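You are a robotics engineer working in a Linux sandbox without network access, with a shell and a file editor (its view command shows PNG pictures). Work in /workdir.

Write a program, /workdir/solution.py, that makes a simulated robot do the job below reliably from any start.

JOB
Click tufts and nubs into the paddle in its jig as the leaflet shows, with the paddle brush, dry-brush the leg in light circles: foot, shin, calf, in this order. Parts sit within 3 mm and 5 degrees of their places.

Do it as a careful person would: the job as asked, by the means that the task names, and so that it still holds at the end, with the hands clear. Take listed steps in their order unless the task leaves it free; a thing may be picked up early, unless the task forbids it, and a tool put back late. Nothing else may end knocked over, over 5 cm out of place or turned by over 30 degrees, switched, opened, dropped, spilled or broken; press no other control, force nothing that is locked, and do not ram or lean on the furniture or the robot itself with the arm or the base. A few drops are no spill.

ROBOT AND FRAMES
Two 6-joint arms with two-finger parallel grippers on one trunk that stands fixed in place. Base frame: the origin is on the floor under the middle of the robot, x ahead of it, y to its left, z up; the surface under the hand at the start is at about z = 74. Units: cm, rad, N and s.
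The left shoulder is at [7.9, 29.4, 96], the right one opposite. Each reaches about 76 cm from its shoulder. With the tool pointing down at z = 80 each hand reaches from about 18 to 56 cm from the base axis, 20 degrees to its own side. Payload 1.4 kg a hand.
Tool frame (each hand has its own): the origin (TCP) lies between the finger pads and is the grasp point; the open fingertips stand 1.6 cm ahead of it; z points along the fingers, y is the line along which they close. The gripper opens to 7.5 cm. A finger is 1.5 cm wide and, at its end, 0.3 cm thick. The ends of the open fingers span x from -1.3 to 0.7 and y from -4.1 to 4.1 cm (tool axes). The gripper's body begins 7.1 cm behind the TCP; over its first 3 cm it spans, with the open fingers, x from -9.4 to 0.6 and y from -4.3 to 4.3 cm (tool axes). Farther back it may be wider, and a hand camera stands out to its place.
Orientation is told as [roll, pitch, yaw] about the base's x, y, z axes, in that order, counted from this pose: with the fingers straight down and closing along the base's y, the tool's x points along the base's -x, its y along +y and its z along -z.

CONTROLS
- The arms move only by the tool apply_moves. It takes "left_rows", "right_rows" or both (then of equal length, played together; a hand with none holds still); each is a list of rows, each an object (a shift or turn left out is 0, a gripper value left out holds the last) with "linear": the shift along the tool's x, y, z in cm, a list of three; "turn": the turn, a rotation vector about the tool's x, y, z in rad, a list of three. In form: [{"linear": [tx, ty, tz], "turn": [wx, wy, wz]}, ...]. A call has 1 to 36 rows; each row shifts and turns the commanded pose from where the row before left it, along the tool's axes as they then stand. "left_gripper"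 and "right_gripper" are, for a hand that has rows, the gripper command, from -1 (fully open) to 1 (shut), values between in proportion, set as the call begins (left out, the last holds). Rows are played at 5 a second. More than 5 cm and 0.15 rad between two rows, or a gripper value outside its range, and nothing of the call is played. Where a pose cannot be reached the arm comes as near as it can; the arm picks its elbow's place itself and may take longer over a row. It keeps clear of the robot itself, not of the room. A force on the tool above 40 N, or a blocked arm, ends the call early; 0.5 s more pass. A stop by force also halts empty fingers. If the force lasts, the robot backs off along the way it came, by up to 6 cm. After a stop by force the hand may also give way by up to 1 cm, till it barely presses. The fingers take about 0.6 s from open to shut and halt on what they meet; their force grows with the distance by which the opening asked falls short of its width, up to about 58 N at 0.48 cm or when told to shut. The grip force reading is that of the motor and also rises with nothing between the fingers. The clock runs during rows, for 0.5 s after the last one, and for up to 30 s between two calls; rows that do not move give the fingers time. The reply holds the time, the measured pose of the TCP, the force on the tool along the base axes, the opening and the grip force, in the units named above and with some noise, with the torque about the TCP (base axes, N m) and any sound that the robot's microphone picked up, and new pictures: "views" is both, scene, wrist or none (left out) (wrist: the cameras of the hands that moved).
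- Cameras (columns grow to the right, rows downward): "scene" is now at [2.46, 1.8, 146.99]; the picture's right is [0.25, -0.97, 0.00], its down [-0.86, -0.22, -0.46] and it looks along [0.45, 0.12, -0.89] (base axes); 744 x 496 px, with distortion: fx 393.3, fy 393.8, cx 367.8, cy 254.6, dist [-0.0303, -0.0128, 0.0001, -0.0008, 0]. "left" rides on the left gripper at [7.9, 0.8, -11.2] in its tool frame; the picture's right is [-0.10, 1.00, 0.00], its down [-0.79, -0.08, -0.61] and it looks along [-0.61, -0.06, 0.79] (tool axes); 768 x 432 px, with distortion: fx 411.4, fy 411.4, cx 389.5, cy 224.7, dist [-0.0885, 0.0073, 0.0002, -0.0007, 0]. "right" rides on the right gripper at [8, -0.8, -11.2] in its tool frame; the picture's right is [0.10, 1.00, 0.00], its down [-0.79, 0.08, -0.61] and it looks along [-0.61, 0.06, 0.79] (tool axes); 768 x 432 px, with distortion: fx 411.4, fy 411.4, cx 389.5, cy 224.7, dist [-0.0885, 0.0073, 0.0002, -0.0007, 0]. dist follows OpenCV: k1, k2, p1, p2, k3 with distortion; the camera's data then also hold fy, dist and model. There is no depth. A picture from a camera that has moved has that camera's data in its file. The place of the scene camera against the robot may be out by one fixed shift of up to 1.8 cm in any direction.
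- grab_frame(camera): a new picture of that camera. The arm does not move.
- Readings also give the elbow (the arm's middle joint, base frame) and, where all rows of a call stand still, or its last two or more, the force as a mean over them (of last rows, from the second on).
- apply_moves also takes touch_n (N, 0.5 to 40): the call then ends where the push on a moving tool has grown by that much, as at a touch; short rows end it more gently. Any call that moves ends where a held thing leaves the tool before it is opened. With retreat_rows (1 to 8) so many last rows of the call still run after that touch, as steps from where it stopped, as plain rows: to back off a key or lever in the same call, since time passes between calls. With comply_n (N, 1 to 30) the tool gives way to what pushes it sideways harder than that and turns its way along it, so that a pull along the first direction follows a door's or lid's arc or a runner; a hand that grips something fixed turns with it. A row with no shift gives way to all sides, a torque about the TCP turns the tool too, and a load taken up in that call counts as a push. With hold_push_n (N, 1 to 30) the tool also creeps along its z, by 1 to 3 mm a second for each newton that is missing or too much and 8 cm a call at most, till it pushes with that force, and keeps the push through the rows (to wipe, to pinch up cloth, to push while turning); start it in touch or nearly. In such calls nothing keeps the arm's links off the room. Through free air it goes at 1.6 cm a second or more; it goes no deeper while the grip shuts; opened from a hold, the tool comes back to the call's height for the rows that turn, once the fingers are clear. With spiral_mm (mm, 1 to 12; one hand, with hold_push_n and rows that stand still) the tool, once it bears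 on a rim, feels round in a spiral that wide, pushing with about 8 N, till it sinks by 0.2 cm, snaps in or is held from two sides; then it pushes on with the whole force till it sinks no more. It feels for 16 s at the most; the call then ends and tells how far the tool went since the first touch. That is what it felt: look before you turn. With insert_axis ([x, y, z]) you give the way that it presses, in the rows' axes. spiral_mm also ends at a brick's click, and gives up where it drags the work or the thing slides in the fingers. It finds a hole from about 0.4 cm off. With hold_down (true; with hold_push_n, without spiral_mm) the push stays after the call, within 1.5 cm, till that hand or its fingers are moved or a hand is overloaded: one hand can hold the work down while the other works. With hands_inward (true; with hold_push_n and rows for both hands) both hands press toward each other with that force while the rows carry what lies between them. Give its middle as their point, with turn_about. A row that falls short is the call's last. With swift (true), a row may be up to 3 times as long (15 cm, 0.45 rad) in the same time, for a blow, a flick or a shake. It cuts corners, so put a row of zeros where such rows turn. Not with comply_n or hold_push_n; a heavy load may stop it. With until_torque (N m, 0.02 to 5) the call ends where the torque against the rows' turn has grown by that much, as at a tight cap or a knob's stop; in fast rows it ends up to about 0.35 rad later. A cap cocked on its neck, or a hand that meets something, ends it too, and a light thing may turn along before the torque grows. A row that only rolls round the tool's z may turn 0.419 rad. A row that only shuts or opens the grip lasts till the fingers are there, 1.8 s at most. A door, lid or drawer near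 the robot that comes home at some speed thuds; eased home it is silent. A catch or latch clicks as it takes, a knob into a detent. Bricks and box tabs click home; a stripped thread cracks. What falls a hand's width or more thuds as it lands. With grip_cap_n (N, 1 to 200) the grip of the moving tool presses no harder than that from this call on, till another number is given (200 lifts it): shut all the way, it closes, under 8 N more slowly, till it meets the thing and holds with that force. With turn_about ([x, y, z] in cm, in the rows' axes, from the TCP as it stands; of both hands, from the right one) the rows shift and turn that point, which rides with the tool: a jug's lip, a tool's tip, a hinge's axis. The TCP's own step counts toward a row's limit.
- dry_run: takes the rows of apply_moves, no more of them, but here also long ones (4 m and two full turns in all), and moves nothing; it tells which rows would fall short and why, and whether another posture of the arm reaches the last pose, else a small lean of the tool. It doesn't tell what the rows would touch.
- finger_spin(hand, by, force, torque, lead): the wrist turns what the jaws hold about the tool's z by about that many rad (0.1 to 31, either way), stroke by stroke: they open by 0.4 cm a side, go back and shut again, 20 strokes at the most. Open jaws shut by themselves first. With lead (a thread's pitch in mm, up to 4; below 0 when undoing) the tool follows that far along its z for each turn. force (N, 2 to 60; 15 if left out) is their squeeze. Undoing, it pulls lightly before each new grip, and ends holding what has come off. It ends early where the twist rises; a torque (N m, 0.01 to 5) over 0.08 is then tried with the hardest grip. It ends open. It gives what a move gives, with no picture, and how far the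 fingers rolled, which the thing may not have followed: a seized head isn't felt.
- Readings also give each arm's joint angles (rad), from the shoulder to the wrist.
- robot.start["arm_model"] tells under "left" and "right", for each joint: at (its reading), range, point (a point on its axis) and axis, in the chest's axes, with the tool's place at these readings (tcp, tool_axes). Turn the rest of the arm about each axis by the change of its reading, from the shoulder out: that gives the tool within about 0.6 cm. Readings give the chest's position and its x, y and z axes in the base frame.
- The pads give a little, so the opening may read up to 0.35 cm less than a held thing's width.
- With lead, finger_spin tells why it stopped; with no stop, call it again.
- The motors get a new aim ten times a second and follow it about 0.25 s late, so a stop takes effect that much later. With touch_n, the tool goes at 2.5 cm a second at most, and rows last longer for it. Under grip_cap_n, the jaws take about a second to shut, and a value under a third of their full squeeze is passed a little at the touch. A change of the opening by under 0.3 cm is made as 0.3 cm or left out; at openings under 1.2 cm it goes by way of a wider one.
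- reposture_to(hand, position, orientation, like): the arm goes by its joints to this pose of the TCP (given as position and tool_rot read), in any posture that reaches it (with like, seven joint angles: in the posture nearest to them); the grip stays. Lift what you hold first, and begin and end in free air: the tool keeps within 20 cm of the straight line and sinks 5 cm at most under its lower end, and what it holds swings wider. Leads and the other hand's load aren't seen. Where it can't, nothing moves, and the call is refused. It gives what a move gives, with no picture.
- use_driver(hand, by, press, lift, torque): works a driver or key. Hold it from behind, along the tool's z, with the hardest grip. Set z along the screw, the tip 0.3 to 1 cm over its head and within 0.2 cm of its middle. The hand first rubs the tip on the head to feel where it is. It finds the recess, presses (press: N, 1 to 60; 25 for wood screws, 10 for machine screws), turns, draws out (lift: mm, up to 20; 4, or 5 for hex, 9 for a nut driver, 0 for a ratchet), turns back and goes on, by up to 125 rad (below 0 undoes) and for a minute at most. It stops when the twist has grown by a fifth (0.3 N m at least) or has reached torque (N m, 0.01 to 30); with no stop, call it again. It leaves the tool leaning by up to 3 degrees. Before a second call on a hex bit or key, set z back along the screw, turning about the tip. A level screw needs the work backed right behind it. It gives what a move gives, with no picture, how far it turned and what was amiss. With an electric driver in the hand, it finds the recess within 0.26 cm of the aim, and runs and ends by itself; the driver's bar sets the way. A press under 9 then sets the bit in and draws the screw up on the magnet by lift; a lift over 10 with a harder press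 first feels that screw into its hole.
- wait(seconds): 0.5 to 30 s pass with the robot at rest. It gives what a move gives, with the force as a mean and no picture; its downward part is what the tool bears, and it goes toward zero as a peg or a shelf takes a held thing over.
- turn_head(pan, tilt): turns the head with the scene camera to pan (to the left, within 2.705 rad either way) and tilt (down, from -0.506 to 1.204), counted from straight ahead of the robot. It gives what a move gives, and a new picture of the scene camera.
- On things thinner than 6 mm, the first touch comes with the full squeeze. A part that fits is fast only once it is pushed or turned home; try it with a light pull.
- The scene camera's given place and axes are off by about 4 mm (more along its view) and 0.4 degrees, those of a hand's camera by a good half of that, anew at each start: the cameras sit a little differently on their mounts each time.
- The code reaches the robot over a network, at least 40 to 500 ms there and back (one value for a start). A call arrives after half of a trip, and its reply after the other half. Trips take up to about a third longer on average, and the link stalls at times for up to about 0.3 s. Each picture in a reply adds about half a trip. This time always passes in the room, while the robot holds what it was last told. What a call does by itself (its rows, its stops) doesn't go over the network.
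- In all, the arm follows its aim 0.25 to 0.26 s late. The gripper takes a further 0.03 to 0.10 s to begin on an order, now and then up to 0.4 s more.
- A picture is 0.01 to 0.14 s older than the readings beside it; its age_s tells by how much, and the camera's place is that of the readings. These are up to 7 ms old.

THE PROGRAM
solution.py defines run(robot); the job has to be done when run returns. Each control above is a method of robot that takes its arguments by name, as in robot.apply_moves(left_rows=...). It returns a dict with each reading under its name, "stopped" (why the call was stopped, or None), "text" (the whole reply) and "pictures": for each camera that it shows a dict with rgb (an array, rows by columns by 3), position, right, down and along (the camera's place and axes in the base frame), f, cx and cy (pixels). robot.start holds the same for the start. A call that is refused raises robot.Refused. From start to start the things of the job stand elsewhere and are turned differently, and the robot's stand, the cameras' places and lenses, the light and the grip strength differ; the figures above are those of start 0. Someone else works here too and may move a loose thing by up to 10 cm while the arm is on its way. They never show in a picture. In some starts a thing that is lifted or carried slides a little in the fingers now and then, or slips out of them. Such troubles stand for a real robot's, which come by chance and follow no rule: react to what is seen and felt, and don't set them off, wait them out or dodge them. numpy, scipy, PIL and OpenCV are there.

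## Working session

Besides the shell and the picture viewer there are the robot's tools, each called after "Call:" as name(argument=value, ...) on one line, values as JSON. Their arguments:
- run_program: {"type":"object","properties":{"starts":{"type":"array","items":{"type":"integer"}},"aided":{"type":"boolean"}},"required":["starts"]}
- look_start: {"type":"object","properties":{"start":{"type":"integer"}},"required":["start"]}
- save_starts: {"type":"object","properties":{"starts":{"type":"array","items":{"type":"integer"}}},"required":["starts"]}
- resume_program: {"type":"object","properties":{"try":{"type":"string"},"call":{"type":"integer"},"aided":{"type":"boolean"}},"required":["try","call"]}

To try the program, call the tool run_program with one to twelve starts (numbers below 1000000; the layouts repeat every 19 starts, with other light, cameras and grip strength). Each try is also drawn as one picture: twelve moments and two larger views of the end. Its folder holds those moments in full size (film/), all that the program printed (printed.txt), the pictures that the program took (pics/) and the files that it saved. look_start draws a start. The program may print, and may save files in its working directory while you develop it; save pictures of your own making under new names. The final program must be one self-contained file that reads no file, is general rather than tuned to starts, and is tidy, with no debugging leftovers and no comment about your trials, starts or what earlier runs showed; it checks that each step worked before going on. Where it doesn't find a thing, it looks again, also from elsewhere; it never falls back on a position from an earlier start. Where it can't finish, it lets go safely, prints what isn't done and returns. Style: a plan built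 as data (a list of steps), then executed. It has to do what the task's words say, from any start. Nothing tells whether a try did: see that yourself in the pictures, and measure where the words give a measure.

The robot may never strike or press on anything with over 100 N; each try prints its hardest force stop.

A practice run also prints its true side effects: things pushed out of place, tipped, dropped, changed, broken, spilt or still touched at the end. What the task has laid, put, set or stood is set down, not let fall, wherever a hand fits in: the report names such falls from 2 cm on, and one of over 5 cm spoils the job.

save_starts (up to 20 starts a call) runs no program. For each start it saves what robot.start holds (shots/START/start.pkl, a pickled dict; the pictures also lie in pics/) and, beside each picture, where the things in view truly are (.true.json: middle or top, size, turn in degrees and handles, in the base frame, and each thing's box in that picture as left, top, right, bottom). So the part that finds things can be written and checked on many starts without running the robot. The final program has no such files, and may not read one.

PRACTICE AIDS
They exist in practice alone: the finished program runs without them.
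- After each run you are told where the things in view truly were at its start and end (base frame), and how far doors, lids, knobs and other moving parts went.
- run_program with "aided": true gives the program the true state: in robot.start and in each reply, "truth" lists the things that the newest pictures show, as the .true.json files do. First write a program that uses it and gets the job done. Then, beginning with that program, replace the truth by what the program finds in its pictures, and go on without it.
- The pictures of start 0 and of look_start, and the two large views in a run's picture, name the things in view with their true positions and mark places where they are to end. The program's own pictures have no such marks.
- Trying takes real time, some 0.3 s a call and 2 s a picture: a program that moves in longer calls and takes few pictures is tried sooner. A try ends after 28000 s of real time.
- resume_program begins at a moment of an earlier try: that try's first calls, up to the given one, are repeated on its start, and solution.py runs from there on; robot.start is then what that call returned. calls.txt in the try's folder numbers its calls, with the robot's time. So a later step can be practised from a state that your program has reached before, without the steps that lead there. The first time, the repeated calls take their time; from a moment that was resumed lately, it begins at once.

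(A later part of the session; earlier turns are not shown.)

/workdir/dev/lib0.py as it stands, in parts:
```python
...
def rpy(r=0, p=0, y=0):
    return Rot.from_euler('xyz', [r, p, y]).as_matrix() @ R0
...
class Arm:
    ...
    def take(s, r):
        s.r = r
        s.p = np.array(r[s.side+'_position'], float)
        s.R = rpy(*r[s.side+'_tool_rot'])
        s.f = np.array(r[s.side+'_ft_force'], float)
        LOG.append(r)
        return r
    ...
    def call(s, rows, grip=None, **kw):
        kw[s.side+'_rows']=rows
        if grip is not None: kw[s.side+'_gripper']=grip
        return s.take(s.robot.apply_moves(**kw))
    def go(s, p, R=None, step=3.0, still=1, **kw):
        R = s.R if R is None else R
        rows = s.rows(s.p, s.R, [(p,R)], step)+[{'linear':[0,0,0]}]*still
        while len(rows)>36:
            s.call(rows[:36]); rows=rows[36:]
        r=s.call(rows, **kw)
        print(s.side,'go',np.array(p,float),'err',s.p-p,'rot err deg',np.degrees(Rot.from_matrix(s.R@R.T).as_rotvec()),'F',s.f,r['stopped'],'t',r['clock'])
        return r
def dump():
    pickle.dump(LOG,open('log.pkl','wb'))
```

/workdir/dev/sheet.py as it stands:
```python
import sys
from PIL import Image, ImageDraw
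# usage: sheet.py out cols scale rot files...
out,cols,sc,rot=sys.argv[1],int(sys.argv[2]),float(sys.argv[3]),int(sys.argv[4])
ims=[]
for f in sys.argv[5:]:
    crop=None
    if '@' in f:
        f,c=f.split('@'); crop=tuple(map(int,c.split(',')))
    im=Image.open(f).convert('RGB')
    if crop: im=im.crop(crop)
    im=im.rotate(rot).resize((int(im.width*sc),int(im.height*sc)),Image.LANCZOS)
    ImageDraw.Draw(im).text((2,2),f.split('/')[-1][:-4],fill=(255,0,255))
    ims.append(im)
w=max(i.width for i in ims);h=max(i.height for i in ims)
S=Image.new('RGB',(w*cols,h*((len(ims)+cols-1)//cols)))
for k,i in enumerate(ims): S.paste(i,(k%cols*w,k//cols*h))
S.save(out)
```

View /workdir/v/a.png

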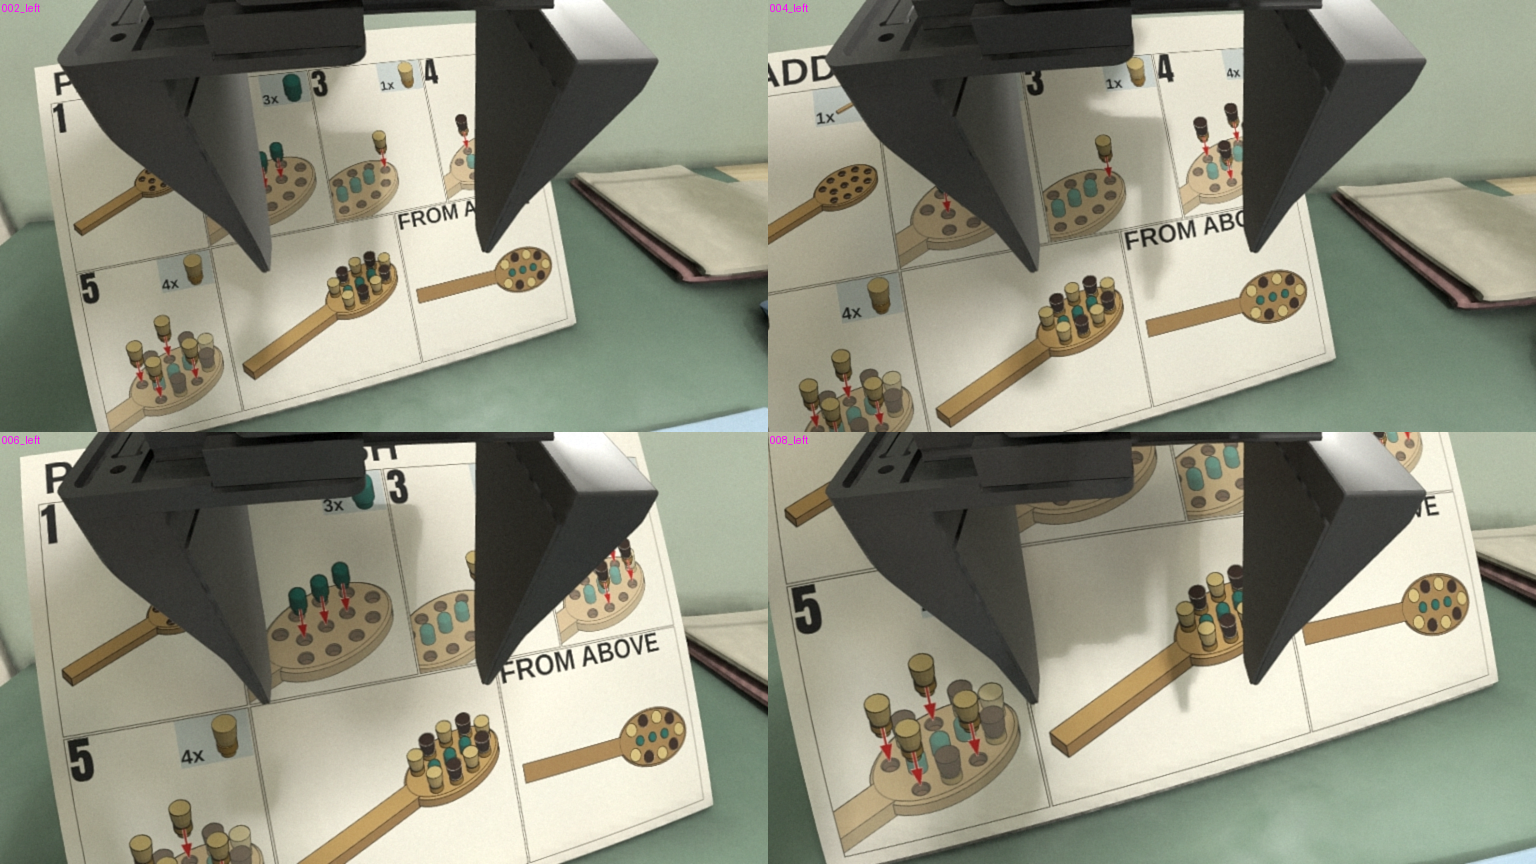

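View /workdir/v/b.png

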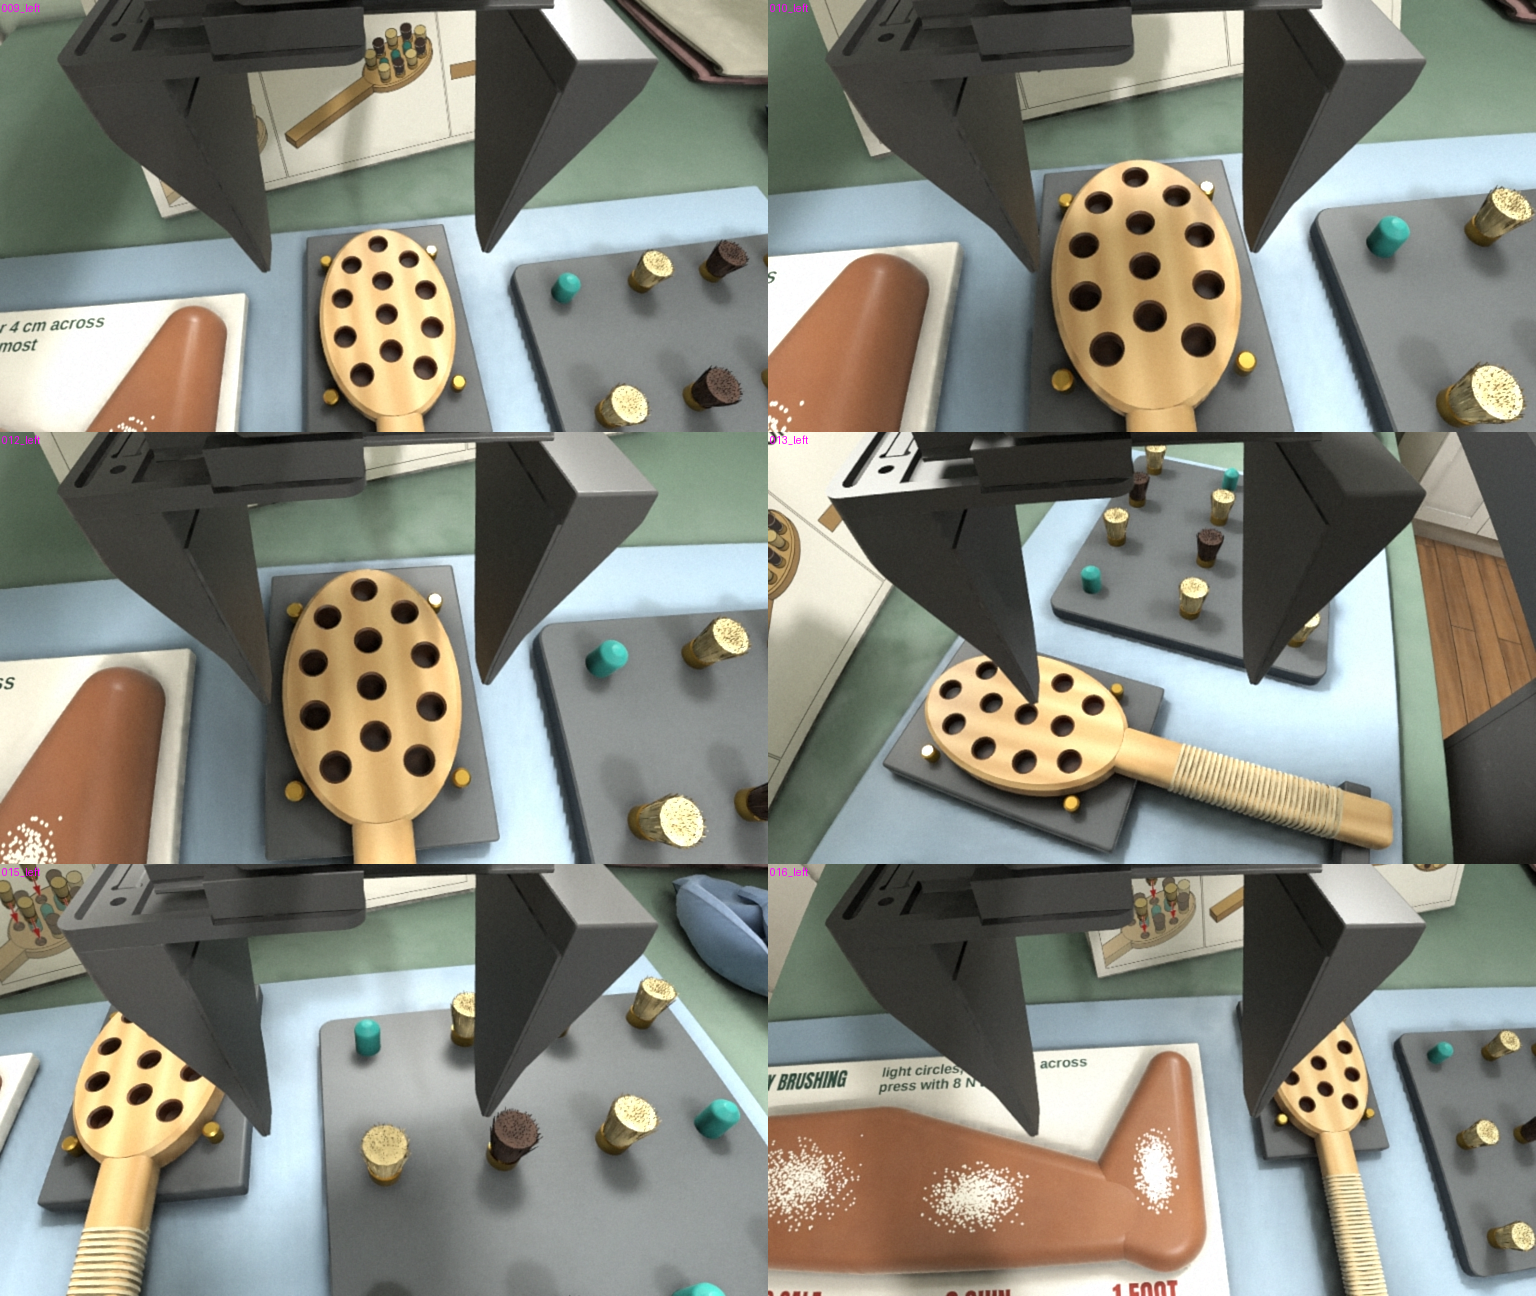

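View /workdir/v/c.png

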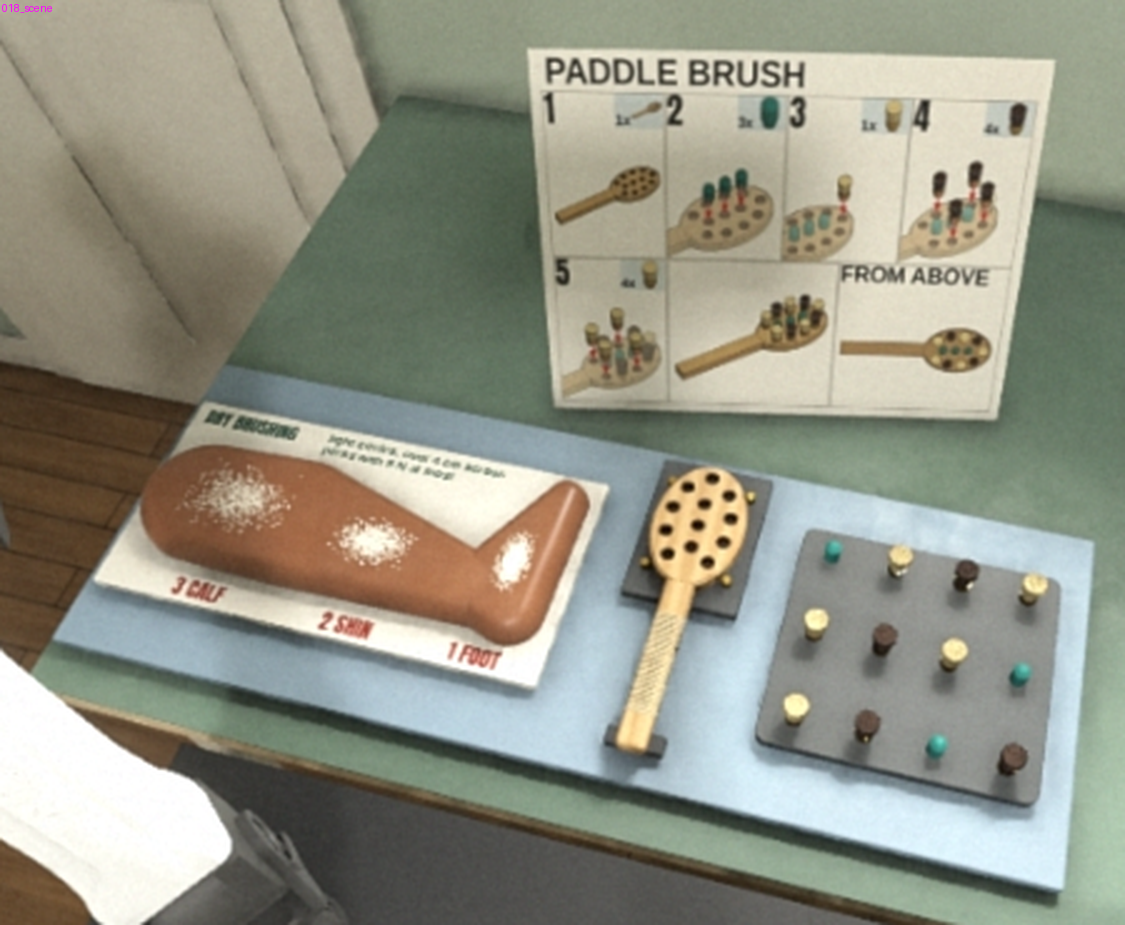

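```bash
cd /workdir; P=runs/002_start0/pics; python3 dev/sheet.py v/a.png 3 4 180 $P/012_left.png@330,70,450,200 $P/012_left.png@40,0,160,130 $P/015_left.png@330,100,450,230 $P/012_left.png@0,150,120,280 $P/013_left.png@290,220,410,350 $P/013_left.png@130,0,250,130
```

```text
(no output)
```

View /workdir/v/a.png

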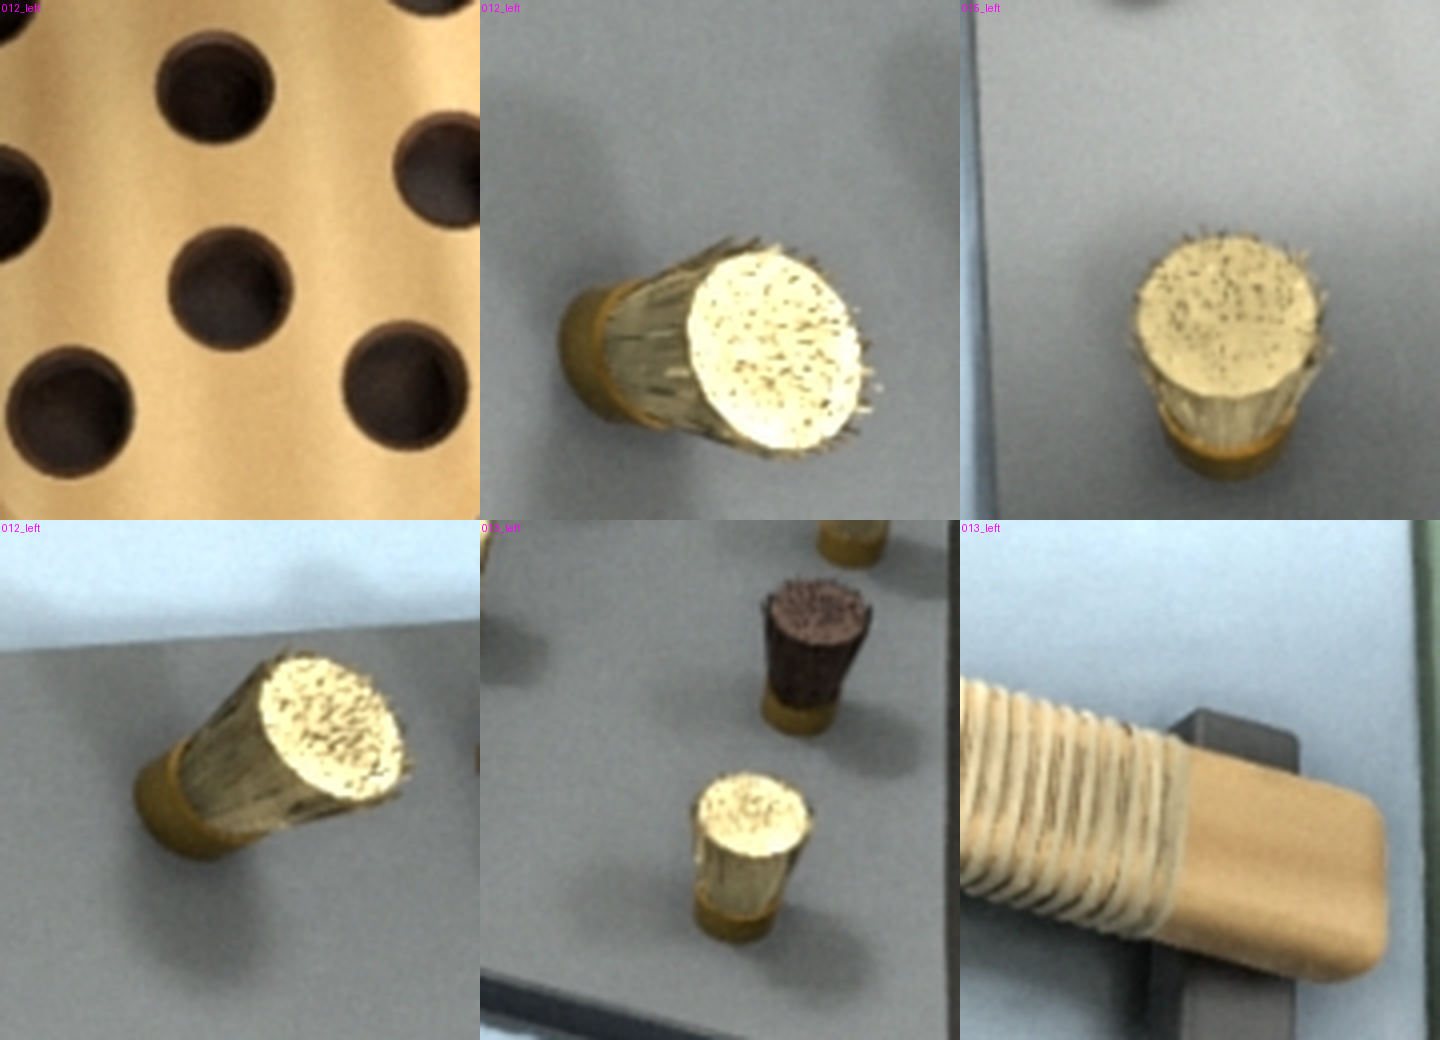

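```bash
cd /workdir; cat > dev/ba.py <<'EOF'
import sys; sys.path.insert(0,'dev')
from lib0 import *
from scipy.optimize import least_squares, linear_sum_assignment
L=pickle.load(open('runs/002_start0/log.pkl','rb'))
def K(p): return np.array([[p['f'],0,p['cx']],[0,p['fy'],p['cy']],[0,0,1.]])
def holes(p):
    g=p['rgb'][...,0].astype(np.float32)
    bg=cv2.morphologyEx(cv2.GaussianBlur(g,(0,0),1),cv2.MORPH_CLOSE,cv2.getStructuringElement(cv2.MORPH_ELLIPSE,(45,45)))
    S=4
    m=cv2.resize(g/bg,None,fx=S,fy=S,interpolation=cv2.INTER_LINEAR)<0.62
    cs,_=cv2.findContours(m.astype(np.uint8),cv2.RETR_LIST,cv2.CHAIN_APPROX_NONE)
    out=[]
    for c in cs:
        a=cv2.contourArea(c)/S/S
        if a<80 or a>1500: continue
        (x,y),(w,h),_=cv2.fitEllipse(c)
        if abs(np.pi*w*h/4/S/S/a-1)>0.015 or min(w,h)/max(w,h)<0.5 or not m[int(y),int(x)]: continue
        px=p['rgb'][int(y/S),int(x/S)]
        if px[1]>70 or bg[int(y/S),int(x/S)]<150: continue
        out.append(cv2.undistortPoints(((c.astype(float)+.5)/S-.5)[::6],K(p),p['dist'])[:,0])
    return out
views=[]
for r in L[8:11]:
    p=r['pictures']['left']; h=holes(p)
    Rc=np.array([p['right'],p['down'],p['along']]).T
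    c=np.array([np.r_[k.mean(0),1] for k in h])@Rc.T
    X=p['position']+c*((78.2-p['position'][2])/c[:,2:])
    print(len(h),X.mean(0)); views.append((p,h,Rc,X))
X0=views[1][3]; X0=X0[np.argsort(-X0[:,0])]; M0=X0-X0.mean(0)
for i,(p,h,Rc,X) in enumerate(views):
    a,b=linear_sum_assignment(np.linalg.norm(M0[:,None]-(X-X.mean(0))[None],axis=2))
    views[i]=(p,[h[j] for j in b],Rc,X[b])
def res(x):
    M=x[:24].reshape(12,2); rad=x[24]; out=[]
    for i,(p,h,Rc,X) in enumerate(views):
        d=x[25+6*i:31+6*i]; R=Rot.from_rotvec(d[3:]).as_matrix()@Rc; c=p['position']+d[:3]
        for m,k in zip(M,h):
            v=np.c_[k,np.ones(len(k))]@R.T
            P=c+v*((78.2-c[2])/v[:,2:])
            out.append((np.linalg.norm(P[:,:2]-m,axis=1)/rad-1)/0.02)
        out.append(d[:3]/0.5); out.append(d[3:]/0.05)
    return np.concatenate(out)
s=least_squares(res,np.r_[X0[:,:2].ravel(),0.6,np.zeros(18)])
M=s.x[:24].reshape(12,2); print(s.x[24],np.std(s.fun)); print(s.x[25:].reshape(-1,6)*[1,1,1,57.3,57.3,57.3])
c=M[6]; u=M[0]-M[9]; u/=np.linalg.norm(u); print(c,u); print((M-c)@np.array([u,[-u[1],u[0]]]).T)
EOF
python3 dev/ba.py; python3 -c "
import pickle,numpy as np
np.set_printoptions(precision=3,suppress=True)
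for s in (0,1,2):
  d=pickle.load(open(f'shots/{s}/start.pkl','rb'))
  from scipy.spatial.transform import Rotation as Rot
  for side in ('left','right'):
    m=d['arm_model'][side]
    P=np.array(m['point']);A=np.array(m['axis']);t=np.array(m['tcp']);T=np.array(m['tool_axes']).T
    q0=[0,0,0,np.pi/2,0,np.pi/2,0]
    for i in (6,5,4,3,1,0):
        R=Rot.from_rotvec(A[i]/np.linalg.norm(A[i])*(q0[i]-m['at'][i])).as_matrix()
        t=P[i]+R@(t-P[i]);T=R@T;P[i+1:]=P[i]+(P[i+1:]-P[i])@R.T;A[i+1:]=A[i+1:]@R.T
    if s==0: print(side,np.c_[P,A])
    print(t,T.ravel(), d['pictures'][side]['cx'], d['pictures'][side]['dist'])
"
```

```text
12 [46.841 14.824 78.2  ]
12 [46.772 15.168 78.2  ]
12 [46.615 15.237 78.2  ]
0.6528101847064286 0.7628574779956009
[[-0.098  0.163  0.015  0.994 -0.505  0.343]
 [ 0.102 -0.02   0.02   1.081 -0.313  0.043]
 [-0.004 -0.143 -0.055  1.162 -1.179 -0.034]]
[46.525 15.445] [ 1.    -0.006]
[[ 5.043  0.005]
 [ 3.628 -1.869]
 [ 3.634  1.86 ]
 [ 2.246  0.001]
 [ 1.312 -2.573]
 [ 1.313  2.566]
 [ 0.     0.   ]
 [-1.146 -2.522]
 [-1.139  2.531]
 [-2.243  0.005]
 [-3.392  1.741]
 [-3.397 -1.726]]
left [[ 6.    30.    -4.09   0.     0.    -1.   ]
 [ 8.003 29.995  0.     0.     1.     0.   ]
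 [ 8.003 29.995  0.     0.     0.     0.   ]
 [ 8.002 29.994 26.399  0.     1.     0.   ]
 [32.503 30.003 32.404  0.     1.     0.   ]
 [39.909 29.999 36.348  0.    -0.     1.   ]
 [43.433 29.999 32.399 -1.    -0.    -0.   ]]
[56.537 29.999 28.   ] [-0.  0.  1. -0.  1.  0. -1. -0.  0.] 389.5 [-0.088  0.007  0.    -0.001  0.   ]
right [[  6.    -30.     -4.09    0.      0.      1.   ]
 [  8.003 -30.001   0.      0.      1.      0.   ]
 [  8.003 -30.001   0.      0.      0.      0.   ]
 [  8.003 -29.999  26.396   0.      1.     -0.   ]
 [ 32.499 -29.996  32.398   0.      1.     -0.   ]
 [ 39.9   -29.999  36.348  -0.      0.     -1.   ]
 [ 43.43  -29.998  32.398   1.     -0.     -0.   ]]
[ 56.531 -30.002  28.001] [-0.  0.  1. -0.  1. -0. -1. -0. -0.] 389.5 [-0.088  0.007  0.    -0.001  0.   ]
[56.539 30.002 28.01 ] [-0. -0.  1. -0.  1.  0. -1.  0. -0.] 389.5 [-0.088  0.007  0.    -0.001  0.   ]
[ 56.541 -30.006  27.994] [-0. -0.  1.  0.  1.  0. -1.  0. -0.] 389.5 [-0.088  0.007  0.    -0.001  0.   ]
[56.531 30.002 27.998] [-0. -0.  1. -0.  1.  0. -1. -0. -0.] 389.5 [-0.088  0.007  0.    -0.001  0.   ]
[ 56.524 -29.999  28.007] [-0.  0.  1.  0.  1.  0. -1.  0. -0.] 389.5 [-0.088  0.007  0.    -0.001  0.   ]
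```

```bash
cd /workdir; cat > dev/e2.py <<'EOF'
def run(robot):
    L=Arm(robot,'left'); R=Arm(robot,'right')
    t0=time.time()
    R.go([28,-35,100],rpy())
    L.go([46,15.3,83],rpy(0,-0.25,0),views='wrist')
    def show(tag):
        print(tag,L.p,L.r['left_tool_rot'],L.f,L.r['left_torque'],L.r['left_joint angles'],L.r['clock'],round(time.time()-t0,1))
    for i in range(3):
        L.call([{'linear':[0,0,0]}]*2); show('still')
    L.take(robot.wait(seconds=5)); show('wait')
    Rt=L.R.copy()
    for ax in range(3):
        for sg in (1,-1):
            for i in range(8):
                d=np.zeros(3); d[ax]=0.1*sg
                L.call([{'linear':(Rt.T@d).tolist()}]+[{'linear':[0,0,0]}]*2, **({'views':'wrist'} if i==7 else {})); show(f'{ax} {sg}')
    dump()
EOF
cat dev/lib0.py dev/e2.py > solution.py
```

```text
(no output)
```

Call:
run_program(starts=[0], aided=true)

```text
start 0: the program ran to its end; ended at 87 s after 54 calls; force stops 0; side effects: none; picture: runs/003_start0/film.png
truly, at the start (base frame, cm): massage nub middle [32.0, -7.2, 77.2], turned -90.0 degrees; massage nub middle [39.5, -12.7, 77.2], turned -90.0 degrees; massage nub middle [47.0, 3.8, 77.2], turned -90.0 degrees; pale bristle tuft middle [32.0, 3.8, 77.5], turned -90.0 degrees; dark bristle tuft middle [39.5, -1.7, 77.5], turned -90.0 degrees; pale bristle tuft middle [47.0, -12.7, 77.5], turned -90.0 degrees; dark bristle tuft middle [32.0, -12.7, 77.5], turned -90.0 degrees; pale bristle tuft middle [39.5, -7.2, 77.5], turned -90.0 degrees; dark bristle tuft middle [47.0, -7.2, 77.5], turned -90.0 degrees; pale bristle tuft middle [47.0, -1.7, 77.5], turned -90.0 degrees; dark bristle tuft middle [32.0, -1.7, 77.5], turned -90.0 degrees; pale bristle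 tuft middle [39.5, 3.8, 77.5], turned -90.0 degrees; paddle brush middle [39.3, 15.3, 77.4], turned -90.0 degrees; practice leg middle [39.5, 44.3, 77.3], turned -90.0 degrees; brush work board middle [39.5, 23.8, 75.7], turned -90.0 degrees; purple face cloth middle [30.3, -36.5, 76.8], its own corners [[32.5, -25.3, 74.3], [36.1, -37.0, 74.5], [26.8, -48.0, 74.3], [36.6, -34.8, 78.6]], 21% lying open
truly, at the end (base frame, cm): massage nub middle [32.0, -7.2, 77.2], turned -90.0 degrees; massage nub middle [39.5, -12.7, 77.2], turned -90.0 degrees; massage nub middle [47.0, 3.8, 77.2], turned -90.0 degrees; pale bristle tuft middle [32.0, 3.8, 77.5], turned -90.0 degrees; dark bristle tuft middle [39.5, -1.7, 77.5], turned -90.0 degrees; pale bristle tuft middle [47.0, -12.7, 77.5], turned -90.0 degrees; dark bristle tuft middle [32.0, -12.7, 77.5], turned -90.0 degrees; pale bristle tuft middle [39.5, -7.2, 77.5], turned -90.0 degrees; dark bristle tuft middle [47.0, -7.2, 77.5], turned -90.0 degrees; pale bristle tuft middle [47.0, -1.7, 77.5], turned -90.0 degrees; dark bristle tuft middle [32.0, -1.7, 77.5], turned -90.0 degrees; pale bristle tuft middle [39.5, 3.8, 77.5], turned -90.0 degrees; paddle brush middle [39.3, 15.3, 77.4], turned -90.0 degrees; practice leg middle [39.5, 44.3, 77.3], turned -90.0 degrees; brush work board middle [39.5, 23.8, 75.7], turned -90.0 degrees; purple face cloth middle [30.3, -36.5, 76.8], its own corners [[32.5, -25.3, 74.3], [36.1, -37.0, 74.5], [26.8, -48.0, 74.3], [36.6, -34.8, 78.6]], 21% lying open
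1.1 100.1
1 -1 [45.89 15.26 82.98] [-0.003, -0.244, -0.009] [ 0.2  0.2 -1.1] [-0.01, 0.03, -0.08] [0.351, 0.641, 0.0, 1.569, 0.702, 1.649, 0.333] 62.5 102.6
2 1 [45.94 15.22 83.05] [-0.003, -0.246, -0.009] [-2.8  1.6 -0.8] [0.01, 0.01, -0.01] [0.351, 0.641, 0.0, 1.566, 0.702, 1.649, 0.333] 64.2 105.3
2 1 [45.95 15.22 83.08] [-0.003, -0.246, -0.009] [ 0.5 -0.1 -0.7] [-0.05, -0.03, -0.04] [0.351, 0.641, 0.0, 1.566, 0.702, 1.649, 0.333] 65.7 107.4
2 1 [45.95 15.22 83.11] [-0.003, -0.246, -0.009] [-1.2  1.  -2.5] [-0.03, 0.0, -0.05] [0.351, 0.639, 0.0, 1.566, 0.703, 1.649, 0.333] 67.2 109.6
2 1 [45.92 15.24 83.2 ] [-0.003, -0.244, -0.009] [ 0.1  1.  -1.9] [-0.04, -0.03, -0.04] [0.351, 0.639, 0.0, 1.562, 0.709, 1.649, 0.333] 68.7 111.8
2 1 [45.99 15.18 83.35] [-0.003, -0.246, -0.009] [-0.1  1.  -1.6] [-0.07, -0.02, -0.02] [0.351, 0.639, 0.0, 1.557, 0.714, 1.649, 0.333] 70.1 114.8
2 1 [45.94 15.18 83.38] [-0.003, -0.244, -0.009] [ 1.3  0.1 -0.8] [-0.02, -0.04, -0.06] [0.353, 0.639, 0.0, 1.555, 0.717, 1.649, 0.333] 71.6 117.1
2 1 [45.94 15.23 83.49] [-0.002, -0.242, -0.009] [ 0.5 -0.2 -1.6] [-0.05, -0.01, -0.03] [0.351, 0.637, 0.0, 1.552, 0.723, 1.649, 0.333] 73.1 119.5
2 1 [45.96 15.18 83.59] [-0.003, -0.244, -0.009] [ 4.3 -2.  -1.8] [-0.04, 0.0, -0.05] [0.353, 0.635, 0.0, 1.552, 0.723, 1.649, 0.333] 74.6 123.0
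2 -1 [45.96 15.18 83.6 ] [-0.003, -0.244, -0.009] [ 3.5 -1.5 -2. ] [-0.03, 0.01, -0.02] [0.353, 0.635, 0.0, 1.552, 0.723, 1.649, 0.333] 76.2 125.6
2 -1 [45.95 15.19 83.59] [-0.003, -0.244, -0.009] [ 3.  -1.1 -0.5] [-0.03, -0.02, -0.05] [0.353, 0.635, 0.0, 1.553, 0.723, 1.649, 0.333] 77.7 127.6
2 -1 [45.84 15.21 83.45] [-0.002, -0.241, -0.009] [ 3.1 -0.5  0.7] [-0.04, 0.0, -0.03] [0.353, 0.635, 0.0, 1.557, 0.721, 1.649, 0.333] 79.2 129.8
2 -1 [45.77 15.22 83.41] [-0.002, -0.239, -0.011] [ 2.2 -0.1  0.1] [-0.02, 0.02, -0.02] [0.353, 0.635, 0.0, 1.559, 0.721, 1.649, 0.333] 80.6 131.9
2 -1 [45.79 15.25 83.39] [-0.002, -0.239, -0.009] [ 0.7 -0.3  0.2] [-0.03, 0.06, -0.02] [0.353, 0.635, 0.0, 1.559, 0.721, 1.649, 0.333] 82.1 134.2
2 -1 [45.86 15.26 83.34] [-0.002, -0.243, -0.009] [-0.1  0.4  1.1] [-0.02, 0.06, -0.03] [0.351, 0.637, 0.0, 1.559, 0.717, 1.649, 0.333] 83.6 135.6
2 -1 [45.86 15.27 83.29] [-0.002, -0.241, -0.009] [-1.8  1.6  1.4] [0.0, 0.08, -0.01] [0.351, 0.637, 0.0, 1.559, 0.716, 1.649, 0.333] 85.1 136.9
2 -1 [45.93 15.25 83.22] [-0.002, -0.243, -0.007] [-1.   0.7  2.6] [-0.02, 0.04, -0.01] [0.351, 0.641, 0.0, 1.56, 0.712, 1.649, 0.333] 86.5 139.3
```

```bash
cd /workdir; cat $(ls -d runs/* | tail -1)/printed.txt
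```

```text
right go [ 28. -35. 100.] err [ 0.07 -0.13 -0.13] rot err deg [-0.516 -0.111 -0.803] F [ 2.  -0.4  0.4] None t 2.5
left go [46.  15.3 83. ] err [-0.47  0.01 -0.01] rot err deg [-0.107  0.803 -0.658] F [-3.6  1.5  0.6] None t 5.0
still [45.58 15.29 82.99] [-0.003, -0.239, -0.01] [-3.8  0.3 -0.2] [-0.01, 0.09, -0.07] [0.353, 0.635, 0.0, 1.578, 0.703, 1.648, 0.333] 6.4 12.3
still [45.58 15.27 82.98] [-0.003, -0.239, -0.01] [-3.6  2.4  0.6] [-0.07, 0.01, -0.03] [0.353, 0.635, 0.0, 1.578, 0.703, 1.648, 0.333] 7.7 15.1
still [45.59 15.27 82.98] [-0.003, -0.239, -0.01] [-3.7  1.6 -0.3] [-0.04, 0.06, -0.03] [0.353, 0.635, 0.0, 1.576, 0.703, 1.648, 0.333] 8.9 16.9
wait [45.62 15.25 82.98] [-0.003, -0.239, -0.01] [-1.7  1.9  0.5] [-0.04, 0.07, -0.03] [0.353, 0.635, 0.0, 1.576, 0.703, 1.648, 0.333] 14.8 24.8
0 1 [45.89 15.19 82.99] [-0.004, -0.244, -0.01] [-4.5  1.9  0.4] [-0.05, 0.06, -0.06] [0.353, 0.642, 0.0, 1.566, 0.703, 1.648, 0.333] 16.2 28.0
0 1 [46.11 15.13 82.98] [-0.005, -0.246, -0.009] [-4.5  1.6  0.7] [-0.02, 0.04, -0.03] [0.351, 0.648, 0.0, 1.557, 0.703, 1.648, 0.333] 17.7 30.4
0 1 [46.27 15.15 82.99] [-0.005, -0.248, -0.007] [-4.7  1.6  0.8] [-0.04, -0.03, -0.02] [0.349, 0.651, 0.0, 1.552, 0.703, 1.648, 0.333] 19.2 32.8
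0 1 [46.43 15.1  83.08] [-0.007, -0.253, -0.007] [-4.2  1.9 -0.6] [-0.07, -0.03, -0.02] [0.349, 0.653, 0.0, 1.546, 0.703, 1.648, 0.333] 20.6 35.0
0 1 [46.56 15.13 83.11] [-0.007, -0.254, -0.005] [-4.2  1.9  0.1] [-0.05, -0.03, -0.04] [0.347, 0.656, 0.0, 1.538, 0.707, 1.648, 0.333] 22.1 38.4
0 1 [46.7  15.13 83.15] [-0.007, -0.254, -0.003] [-4.8  1.1  0.8] [-0.02, 0.0, -0.01] [0.347, 0.66, 0.0, 1.531, 0.71, 1.648, 0.332] 23.5 40.6
0 1 [46.72 15.12 83.18] [-0.007, -0.254, -0.003] [-4.   1.2 -0.7] [-0.01, -0.03, 0.0] [0.347, 0.661, 0.0, 1.527, 0.712, 1.648, 0.332] 25.1 42.8
0 1 [46.81 15.13 83.13] [-0.007, -0.254, -0.003] [-4.7  0.7  0.3] [-0.03, -0.03, 0.02] [0.346, 0.665, 0.0, 1.522, 0.714, 1.648, 0.332] 26.5 46.3
0 -1 [46.82 15.04 83.12] [-0.007, -0.254, -0.005] [-0.1 -0.6 -0.3] [-0.04, 0.0, -0.05] [0.347, 0.665, 0.0, 1.522, 0.714, 1.648, 0.333] 28.2 48.3
0 -1 [46.65 15.03 83.05] [-0.005, -0.25, -0.007] [ 2.4 -0.6  0.2] [-0.02, -0.04, -0.04] [0.349, 0.665, 0.0, 1.525, 0.714, 1.648, 0.333] 29.6 49.8
0 -1 [46.58 15.07 82.99] [-0.005, -0.246, -0.007] [ 3.3 -0.7 -0.8] [-0.01, -0.02, -0.04] [0.349, 0.663, 0.0, 1.529, 0.714, 1.648, 0.333] 31.2 52.0
0 -1 [46.38 15.12 82.87] [-0.003, -0.242, -0.007] [ 3.5 -1.3 -0.6] [-0.03, 0.03, -0.03] [0.349, 0.663, 0.0, 1.534, 0.714, 1.648, 0.333] 32.7 53.5
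0 -1 [46.25 15.15 82.82] [-0.002, -0.239, -0.007] [ 4.4 -2.2 -0.4] [-0.02, 0.0, -0.02] [0.349, 0.661, 0.0, 1.539, 0.714, 1.648, 0.333] 34.1 56.4
0 -1 [46.05 15.21 82.82] [0.0, -0.236, -0.009] [ 5.1 -2.1 -1.6] [-0.05, 0.03, -0.05] [0.351, 0.656, 0.0, 1.548, 0.714, 1.648, 0.333] 35.6 58.8
0 -1 [45.86 15.32 82.81] [0.0, -0.232, -0.009] [ 4.8 -2.  -0.9] [-0.02, 0.02, 0.0] [0.349, 0.653, 0.0, 1.557, 0.714, 1.649, 0.333] 37.0 61.3
0 -1 [45.78 15.29 82.83] [0.0, -0.232, -0.009] [ 5.5 -2.  -0.4] [-0.01, 0.05, -0.06] [0.351, 0.649, 0.0, 1.559, 0.714, 1.649, 0.333] 38.5 65.1
1 1 [45.81 15.34 82.83] [0.0, -0.234, -0.009] [ 4.  -1.1 -0.9] [-0.03, 0.06, -0.05] [0.349, 0.649, 0.0, 1.56, 0.712, 1.649, 0.333] 40.2 68.0
1 1 [45.74 15.4  82.82] [0.0, -0.232, -0.007] [ 4.9 -2.1 -1.5] [-0.06, 0.06, -0.03] [0.349, 0.648, 0.0, 1.564, 0.71, 1.649, 0.333] 41.6 70.1
1 1 [45.8  15.45 82.83] [0.0, -0.234, -0.005] [ 3.4 -1.3 -1.7] [-0.02, 0.03, 0.02] [0.347, 0.648, 0.0, 1.564, 0.71, 1.649, 0.333] 43.1 72.2
1 1 [45.8  15.54 82.79] [0.0, -0.234, -0.004] [ 3.5 -1.3 -0.7] [-0.01, 0.04, -0.01] [0.346, 0.648, 0.0, 1.566, 0.709, 1.649, 0.333] 44.5 74.1
1 1 [45.83 15.66 82.8 ] [0.0, -0.233, -0.002] [ 5.3 -0.5 -0.8] [-0.03, 0.06, 0.04] [0.342, 0.646, 0.0, 1.566, 0.707, 1.649, 0.332] 46.0 76.9
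1 1 [45.78 15.73 82.77] [0.0, -0.233, 0.0] [ 4.4 -2.1 -0.8] [-0.01, 0.05, 0.04] [0.342, 0.644, 0.0, 1.573, 0.705, 1.649, 0.332] 47.5 78.9
1 1 [45.85 15.89 82.76] [0.0, -0.236, 0.003] [ 4.6 -2.7 -0.2] [-0.01, 0.06, 0.04] [0.337, 0.642, 0.0, 1.573, 0.703, 1.649, 0.332] 49.0 80.8
1 1 [45.76 15.99 82.77] [0.0, -0.236, 0.005] [ 5.  -3.2 -0.6] [0.01, 0.06, 0.05] [0.335, 0.641, 0.0, 1.578, 0.702, 1.648, 0.332] 50.4 83.7
1 -1 [45.75 15.92 82.76] [0.0, -0.236, 0.003] [ 2.7 -1.9  0.1] [0.01, 0.02, 0.04] [0.337, 0.641, 0.0, 1.578, 0.702, 1.649, 0.332] 52.1 86.5
1 -1 [45.75 15.93 82.77] [0.0, -0.236, 0.003] [ 1.6 -1.7 -1. ] [-0.06, 0.05, 0.03] [0.337, 0.641, 0.0, 1.578, 0.702, 1.649, 0.332] 53.6 88.6
1 -1 [45.71 15.77 82.78] [0.0, -0.235, 0.0] [-0.1  0.7 -1.2] [-0.02, 0.03, 0.03] [0.34, 0.641, 0.0, 1.578, 0.702, 1.649, 0.332] 55.1 90.7
1 -1 [45.72 15.76 82.8 ] [0.0, -0.235, 0.0] [ 0.  -0.1 -1.1] [-0.02, 0.04, -0.03] [0.34, 0.641, 0.0, 1.578, 0.702, 1.649, 0.332] 56.5 92.9
1 -1 [45.79 15.6  82.84] [-0.002, -0.239, -0.004] [-1.5  1.6 -1.5] [0.01, 0.03, -0.02] [0.344, 0.641, 0.0, 1.574, 0.702, 1.649, 0.333] 58.0 95.7
1 -1 [45.83 15.54 82.91] [-0.002, -0.241, -0.004] [-2.4  0.7 -0.2] [-0.04, 0.02, -0.01] [0.346, 0.641, 0.0, 1.573, 0.702, 1.649, 0.333] 59.6 98.0
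1 -1 [45.88 15.32 82.97] [-0.003, -0.244, -0.007] [-3.1  1.  -1.2] [-0.06, -0.01, -0.04] [0.349, 0.641, 0.0, 1.567, 0.702, 1.649, 0.333] 61.1 100.1
1 -1 [45.89 15.26 82.98] [-0.003, -0.244, -0.009] [ 0.2  0.2 -1.1] [-0.01, 0.03, -0.08] [0.351, 0.641, 0.0, 1.569, 0.702, 1.649, 0.333] 62.5 102.6
2 1 [45.94 15.22 83.05] [-0.003, -0.246, -0.009] [-2.8  1.6 -0.8] [0.01, 0.01, -0.01] [0.351, 0.641, 0.0, 1.566, 0.702, 1.649, 0.333] 64.2 105.3
2 1 [45.95 15.22 83.08] [-0.003, -0.246, -0.009] [ 0.5 -0.1 -0.7] [-0.05, -0.03, -0.04] [0.351, 0.641, 0.0, 1.566, 0.702, 1.649, 0.333] 65.7 107.4
2 1 [45.95 15.22 83.11] [-0.003, -0.246, -0.009] [-1.2  1.  -2.5] [-0.03, 0.0, -0.05] [0.351, 0.639, 0.0, 1.566, 0.703, 1.649, 0.333] 67.2 109.6
2 1 [45.92 15.24 83.2 ] [-0.003, -0.244, -0.009] [ 0.1  1.  -1.9] [-0.04, -0.03, -0.04] [0.351, 0.639, 0.0, 1.562, 0.709, 1.649, 0.333] 68.7 111.8
2 1 [45.99 15.18 83.35] [-0.003, -0.246, -0.009] [-0.1  1.  -1.6] [-0.07, -0.02, -0.02] [0.351, 0.639, 0.0, 1.557, 0.714, 1.649, 0.333] 70.1 114.8
2 1 [45.94 15.18 83.38] [-0.003, -0.244, -0.009] [ 1.3  0.1 -0.8] [-0.02, -0.04, -0.06] [0.353, 0.639, 0.0, 1.555, 0.717, 1.649, 0.333] 71.6 117.1
2 1 [45.94 15.23 83.49] [-0.002, -0.242, -0.009] [ 0.5 -0.2 -1.6] [-0.05, -0.01, -0.03] [0.351, 0.637, 0.0, 1.552, 0.723, 1.649, 0.333] 73.1 119.5
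2 1 [45.96 15.18 83.59] [-0.003, -0.244, -0.009] [ 4.3 -2.  -1.8] [-0.04, 0.0, -0.05] [0.353, 0.635, 0.0, 1.552, 0.723, 1.649, 0.333] 74.6 123.0
2 -1 [45.96 15.18 83.6 ] [-0.003, -0.244, -0.009] [ 3.5 -1.5 -2. ] [-0.03, 0.01, -0.02] [0.353, 0.635, 0.0, 1.552, 0.723, 1.649, 0.333] 76.2 125.6
2 -1 [45.95 15.19 83.59] [-0.003, -0.244, -0.009] [ 3.  -1.1 -0.5] [-0.03, -0.02, -0.05] [0.353, 0.635, 0.0, 1.553, 0.723, 1.649, 0.333] 77.7 127.6
2 -1 [45.84 15.21 83.45] [-0.002, -0.241, -0.009] [ 3.1 -0.5  0.7] [-0.04, 0.0, -0.03] [0.353, 0.635, 0.0, 1.557, 0.721, 1.649, 0.333] 79.2 129.8
2 -1 [45.77 15.22 83.41] [-0.002, -0.239, -0.011] [ 2.2 -0.1  0.1] [-0.02, 0.02, -0.02] [0.353, 0.635, 0.0, 1.559, 0.721, 1.649, 0.333] 80.6 131.9
2 -1 [45.79 15.25 83.39] [-0.002, -0.239, -0.009] [ 0.7 -0.3  0.2] [-0.03, 0.06, -0.02] [0.353, 0.635, 0.0, 1.559, 0.721, 1.649, 0.333] 82.1 134.2
2 -1 [45.86 15.26 83.34] [-0.002, -0.243, -0.009] [-0.1  0.4  1.1] [-0.02, 0.06, -0.03] [0.351, 0.637, 0.0, 1.559, 0.717, 1.649, 0.333] 83.6 135.6
2 -1 [45.86 15.27 83.29] [-0.002, -0.241, -0.009] [-1.8  1.6  1.4] [0.0, 0.08, -0.01] [0.351, 0.637, 0.0, 1.559, 0.716, 1.649, 0.333] 85.1 136.9
2 -1 [45.93 15.25 83.22] [-0.002, -0.243, -0.007] [-1.   0.7  2.6] [-0.02, 0.04, -0.01] [0.351, 0.641, 0.0, 1.56, 0.712, 1.649, 0.333] 86.5 139.3
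```

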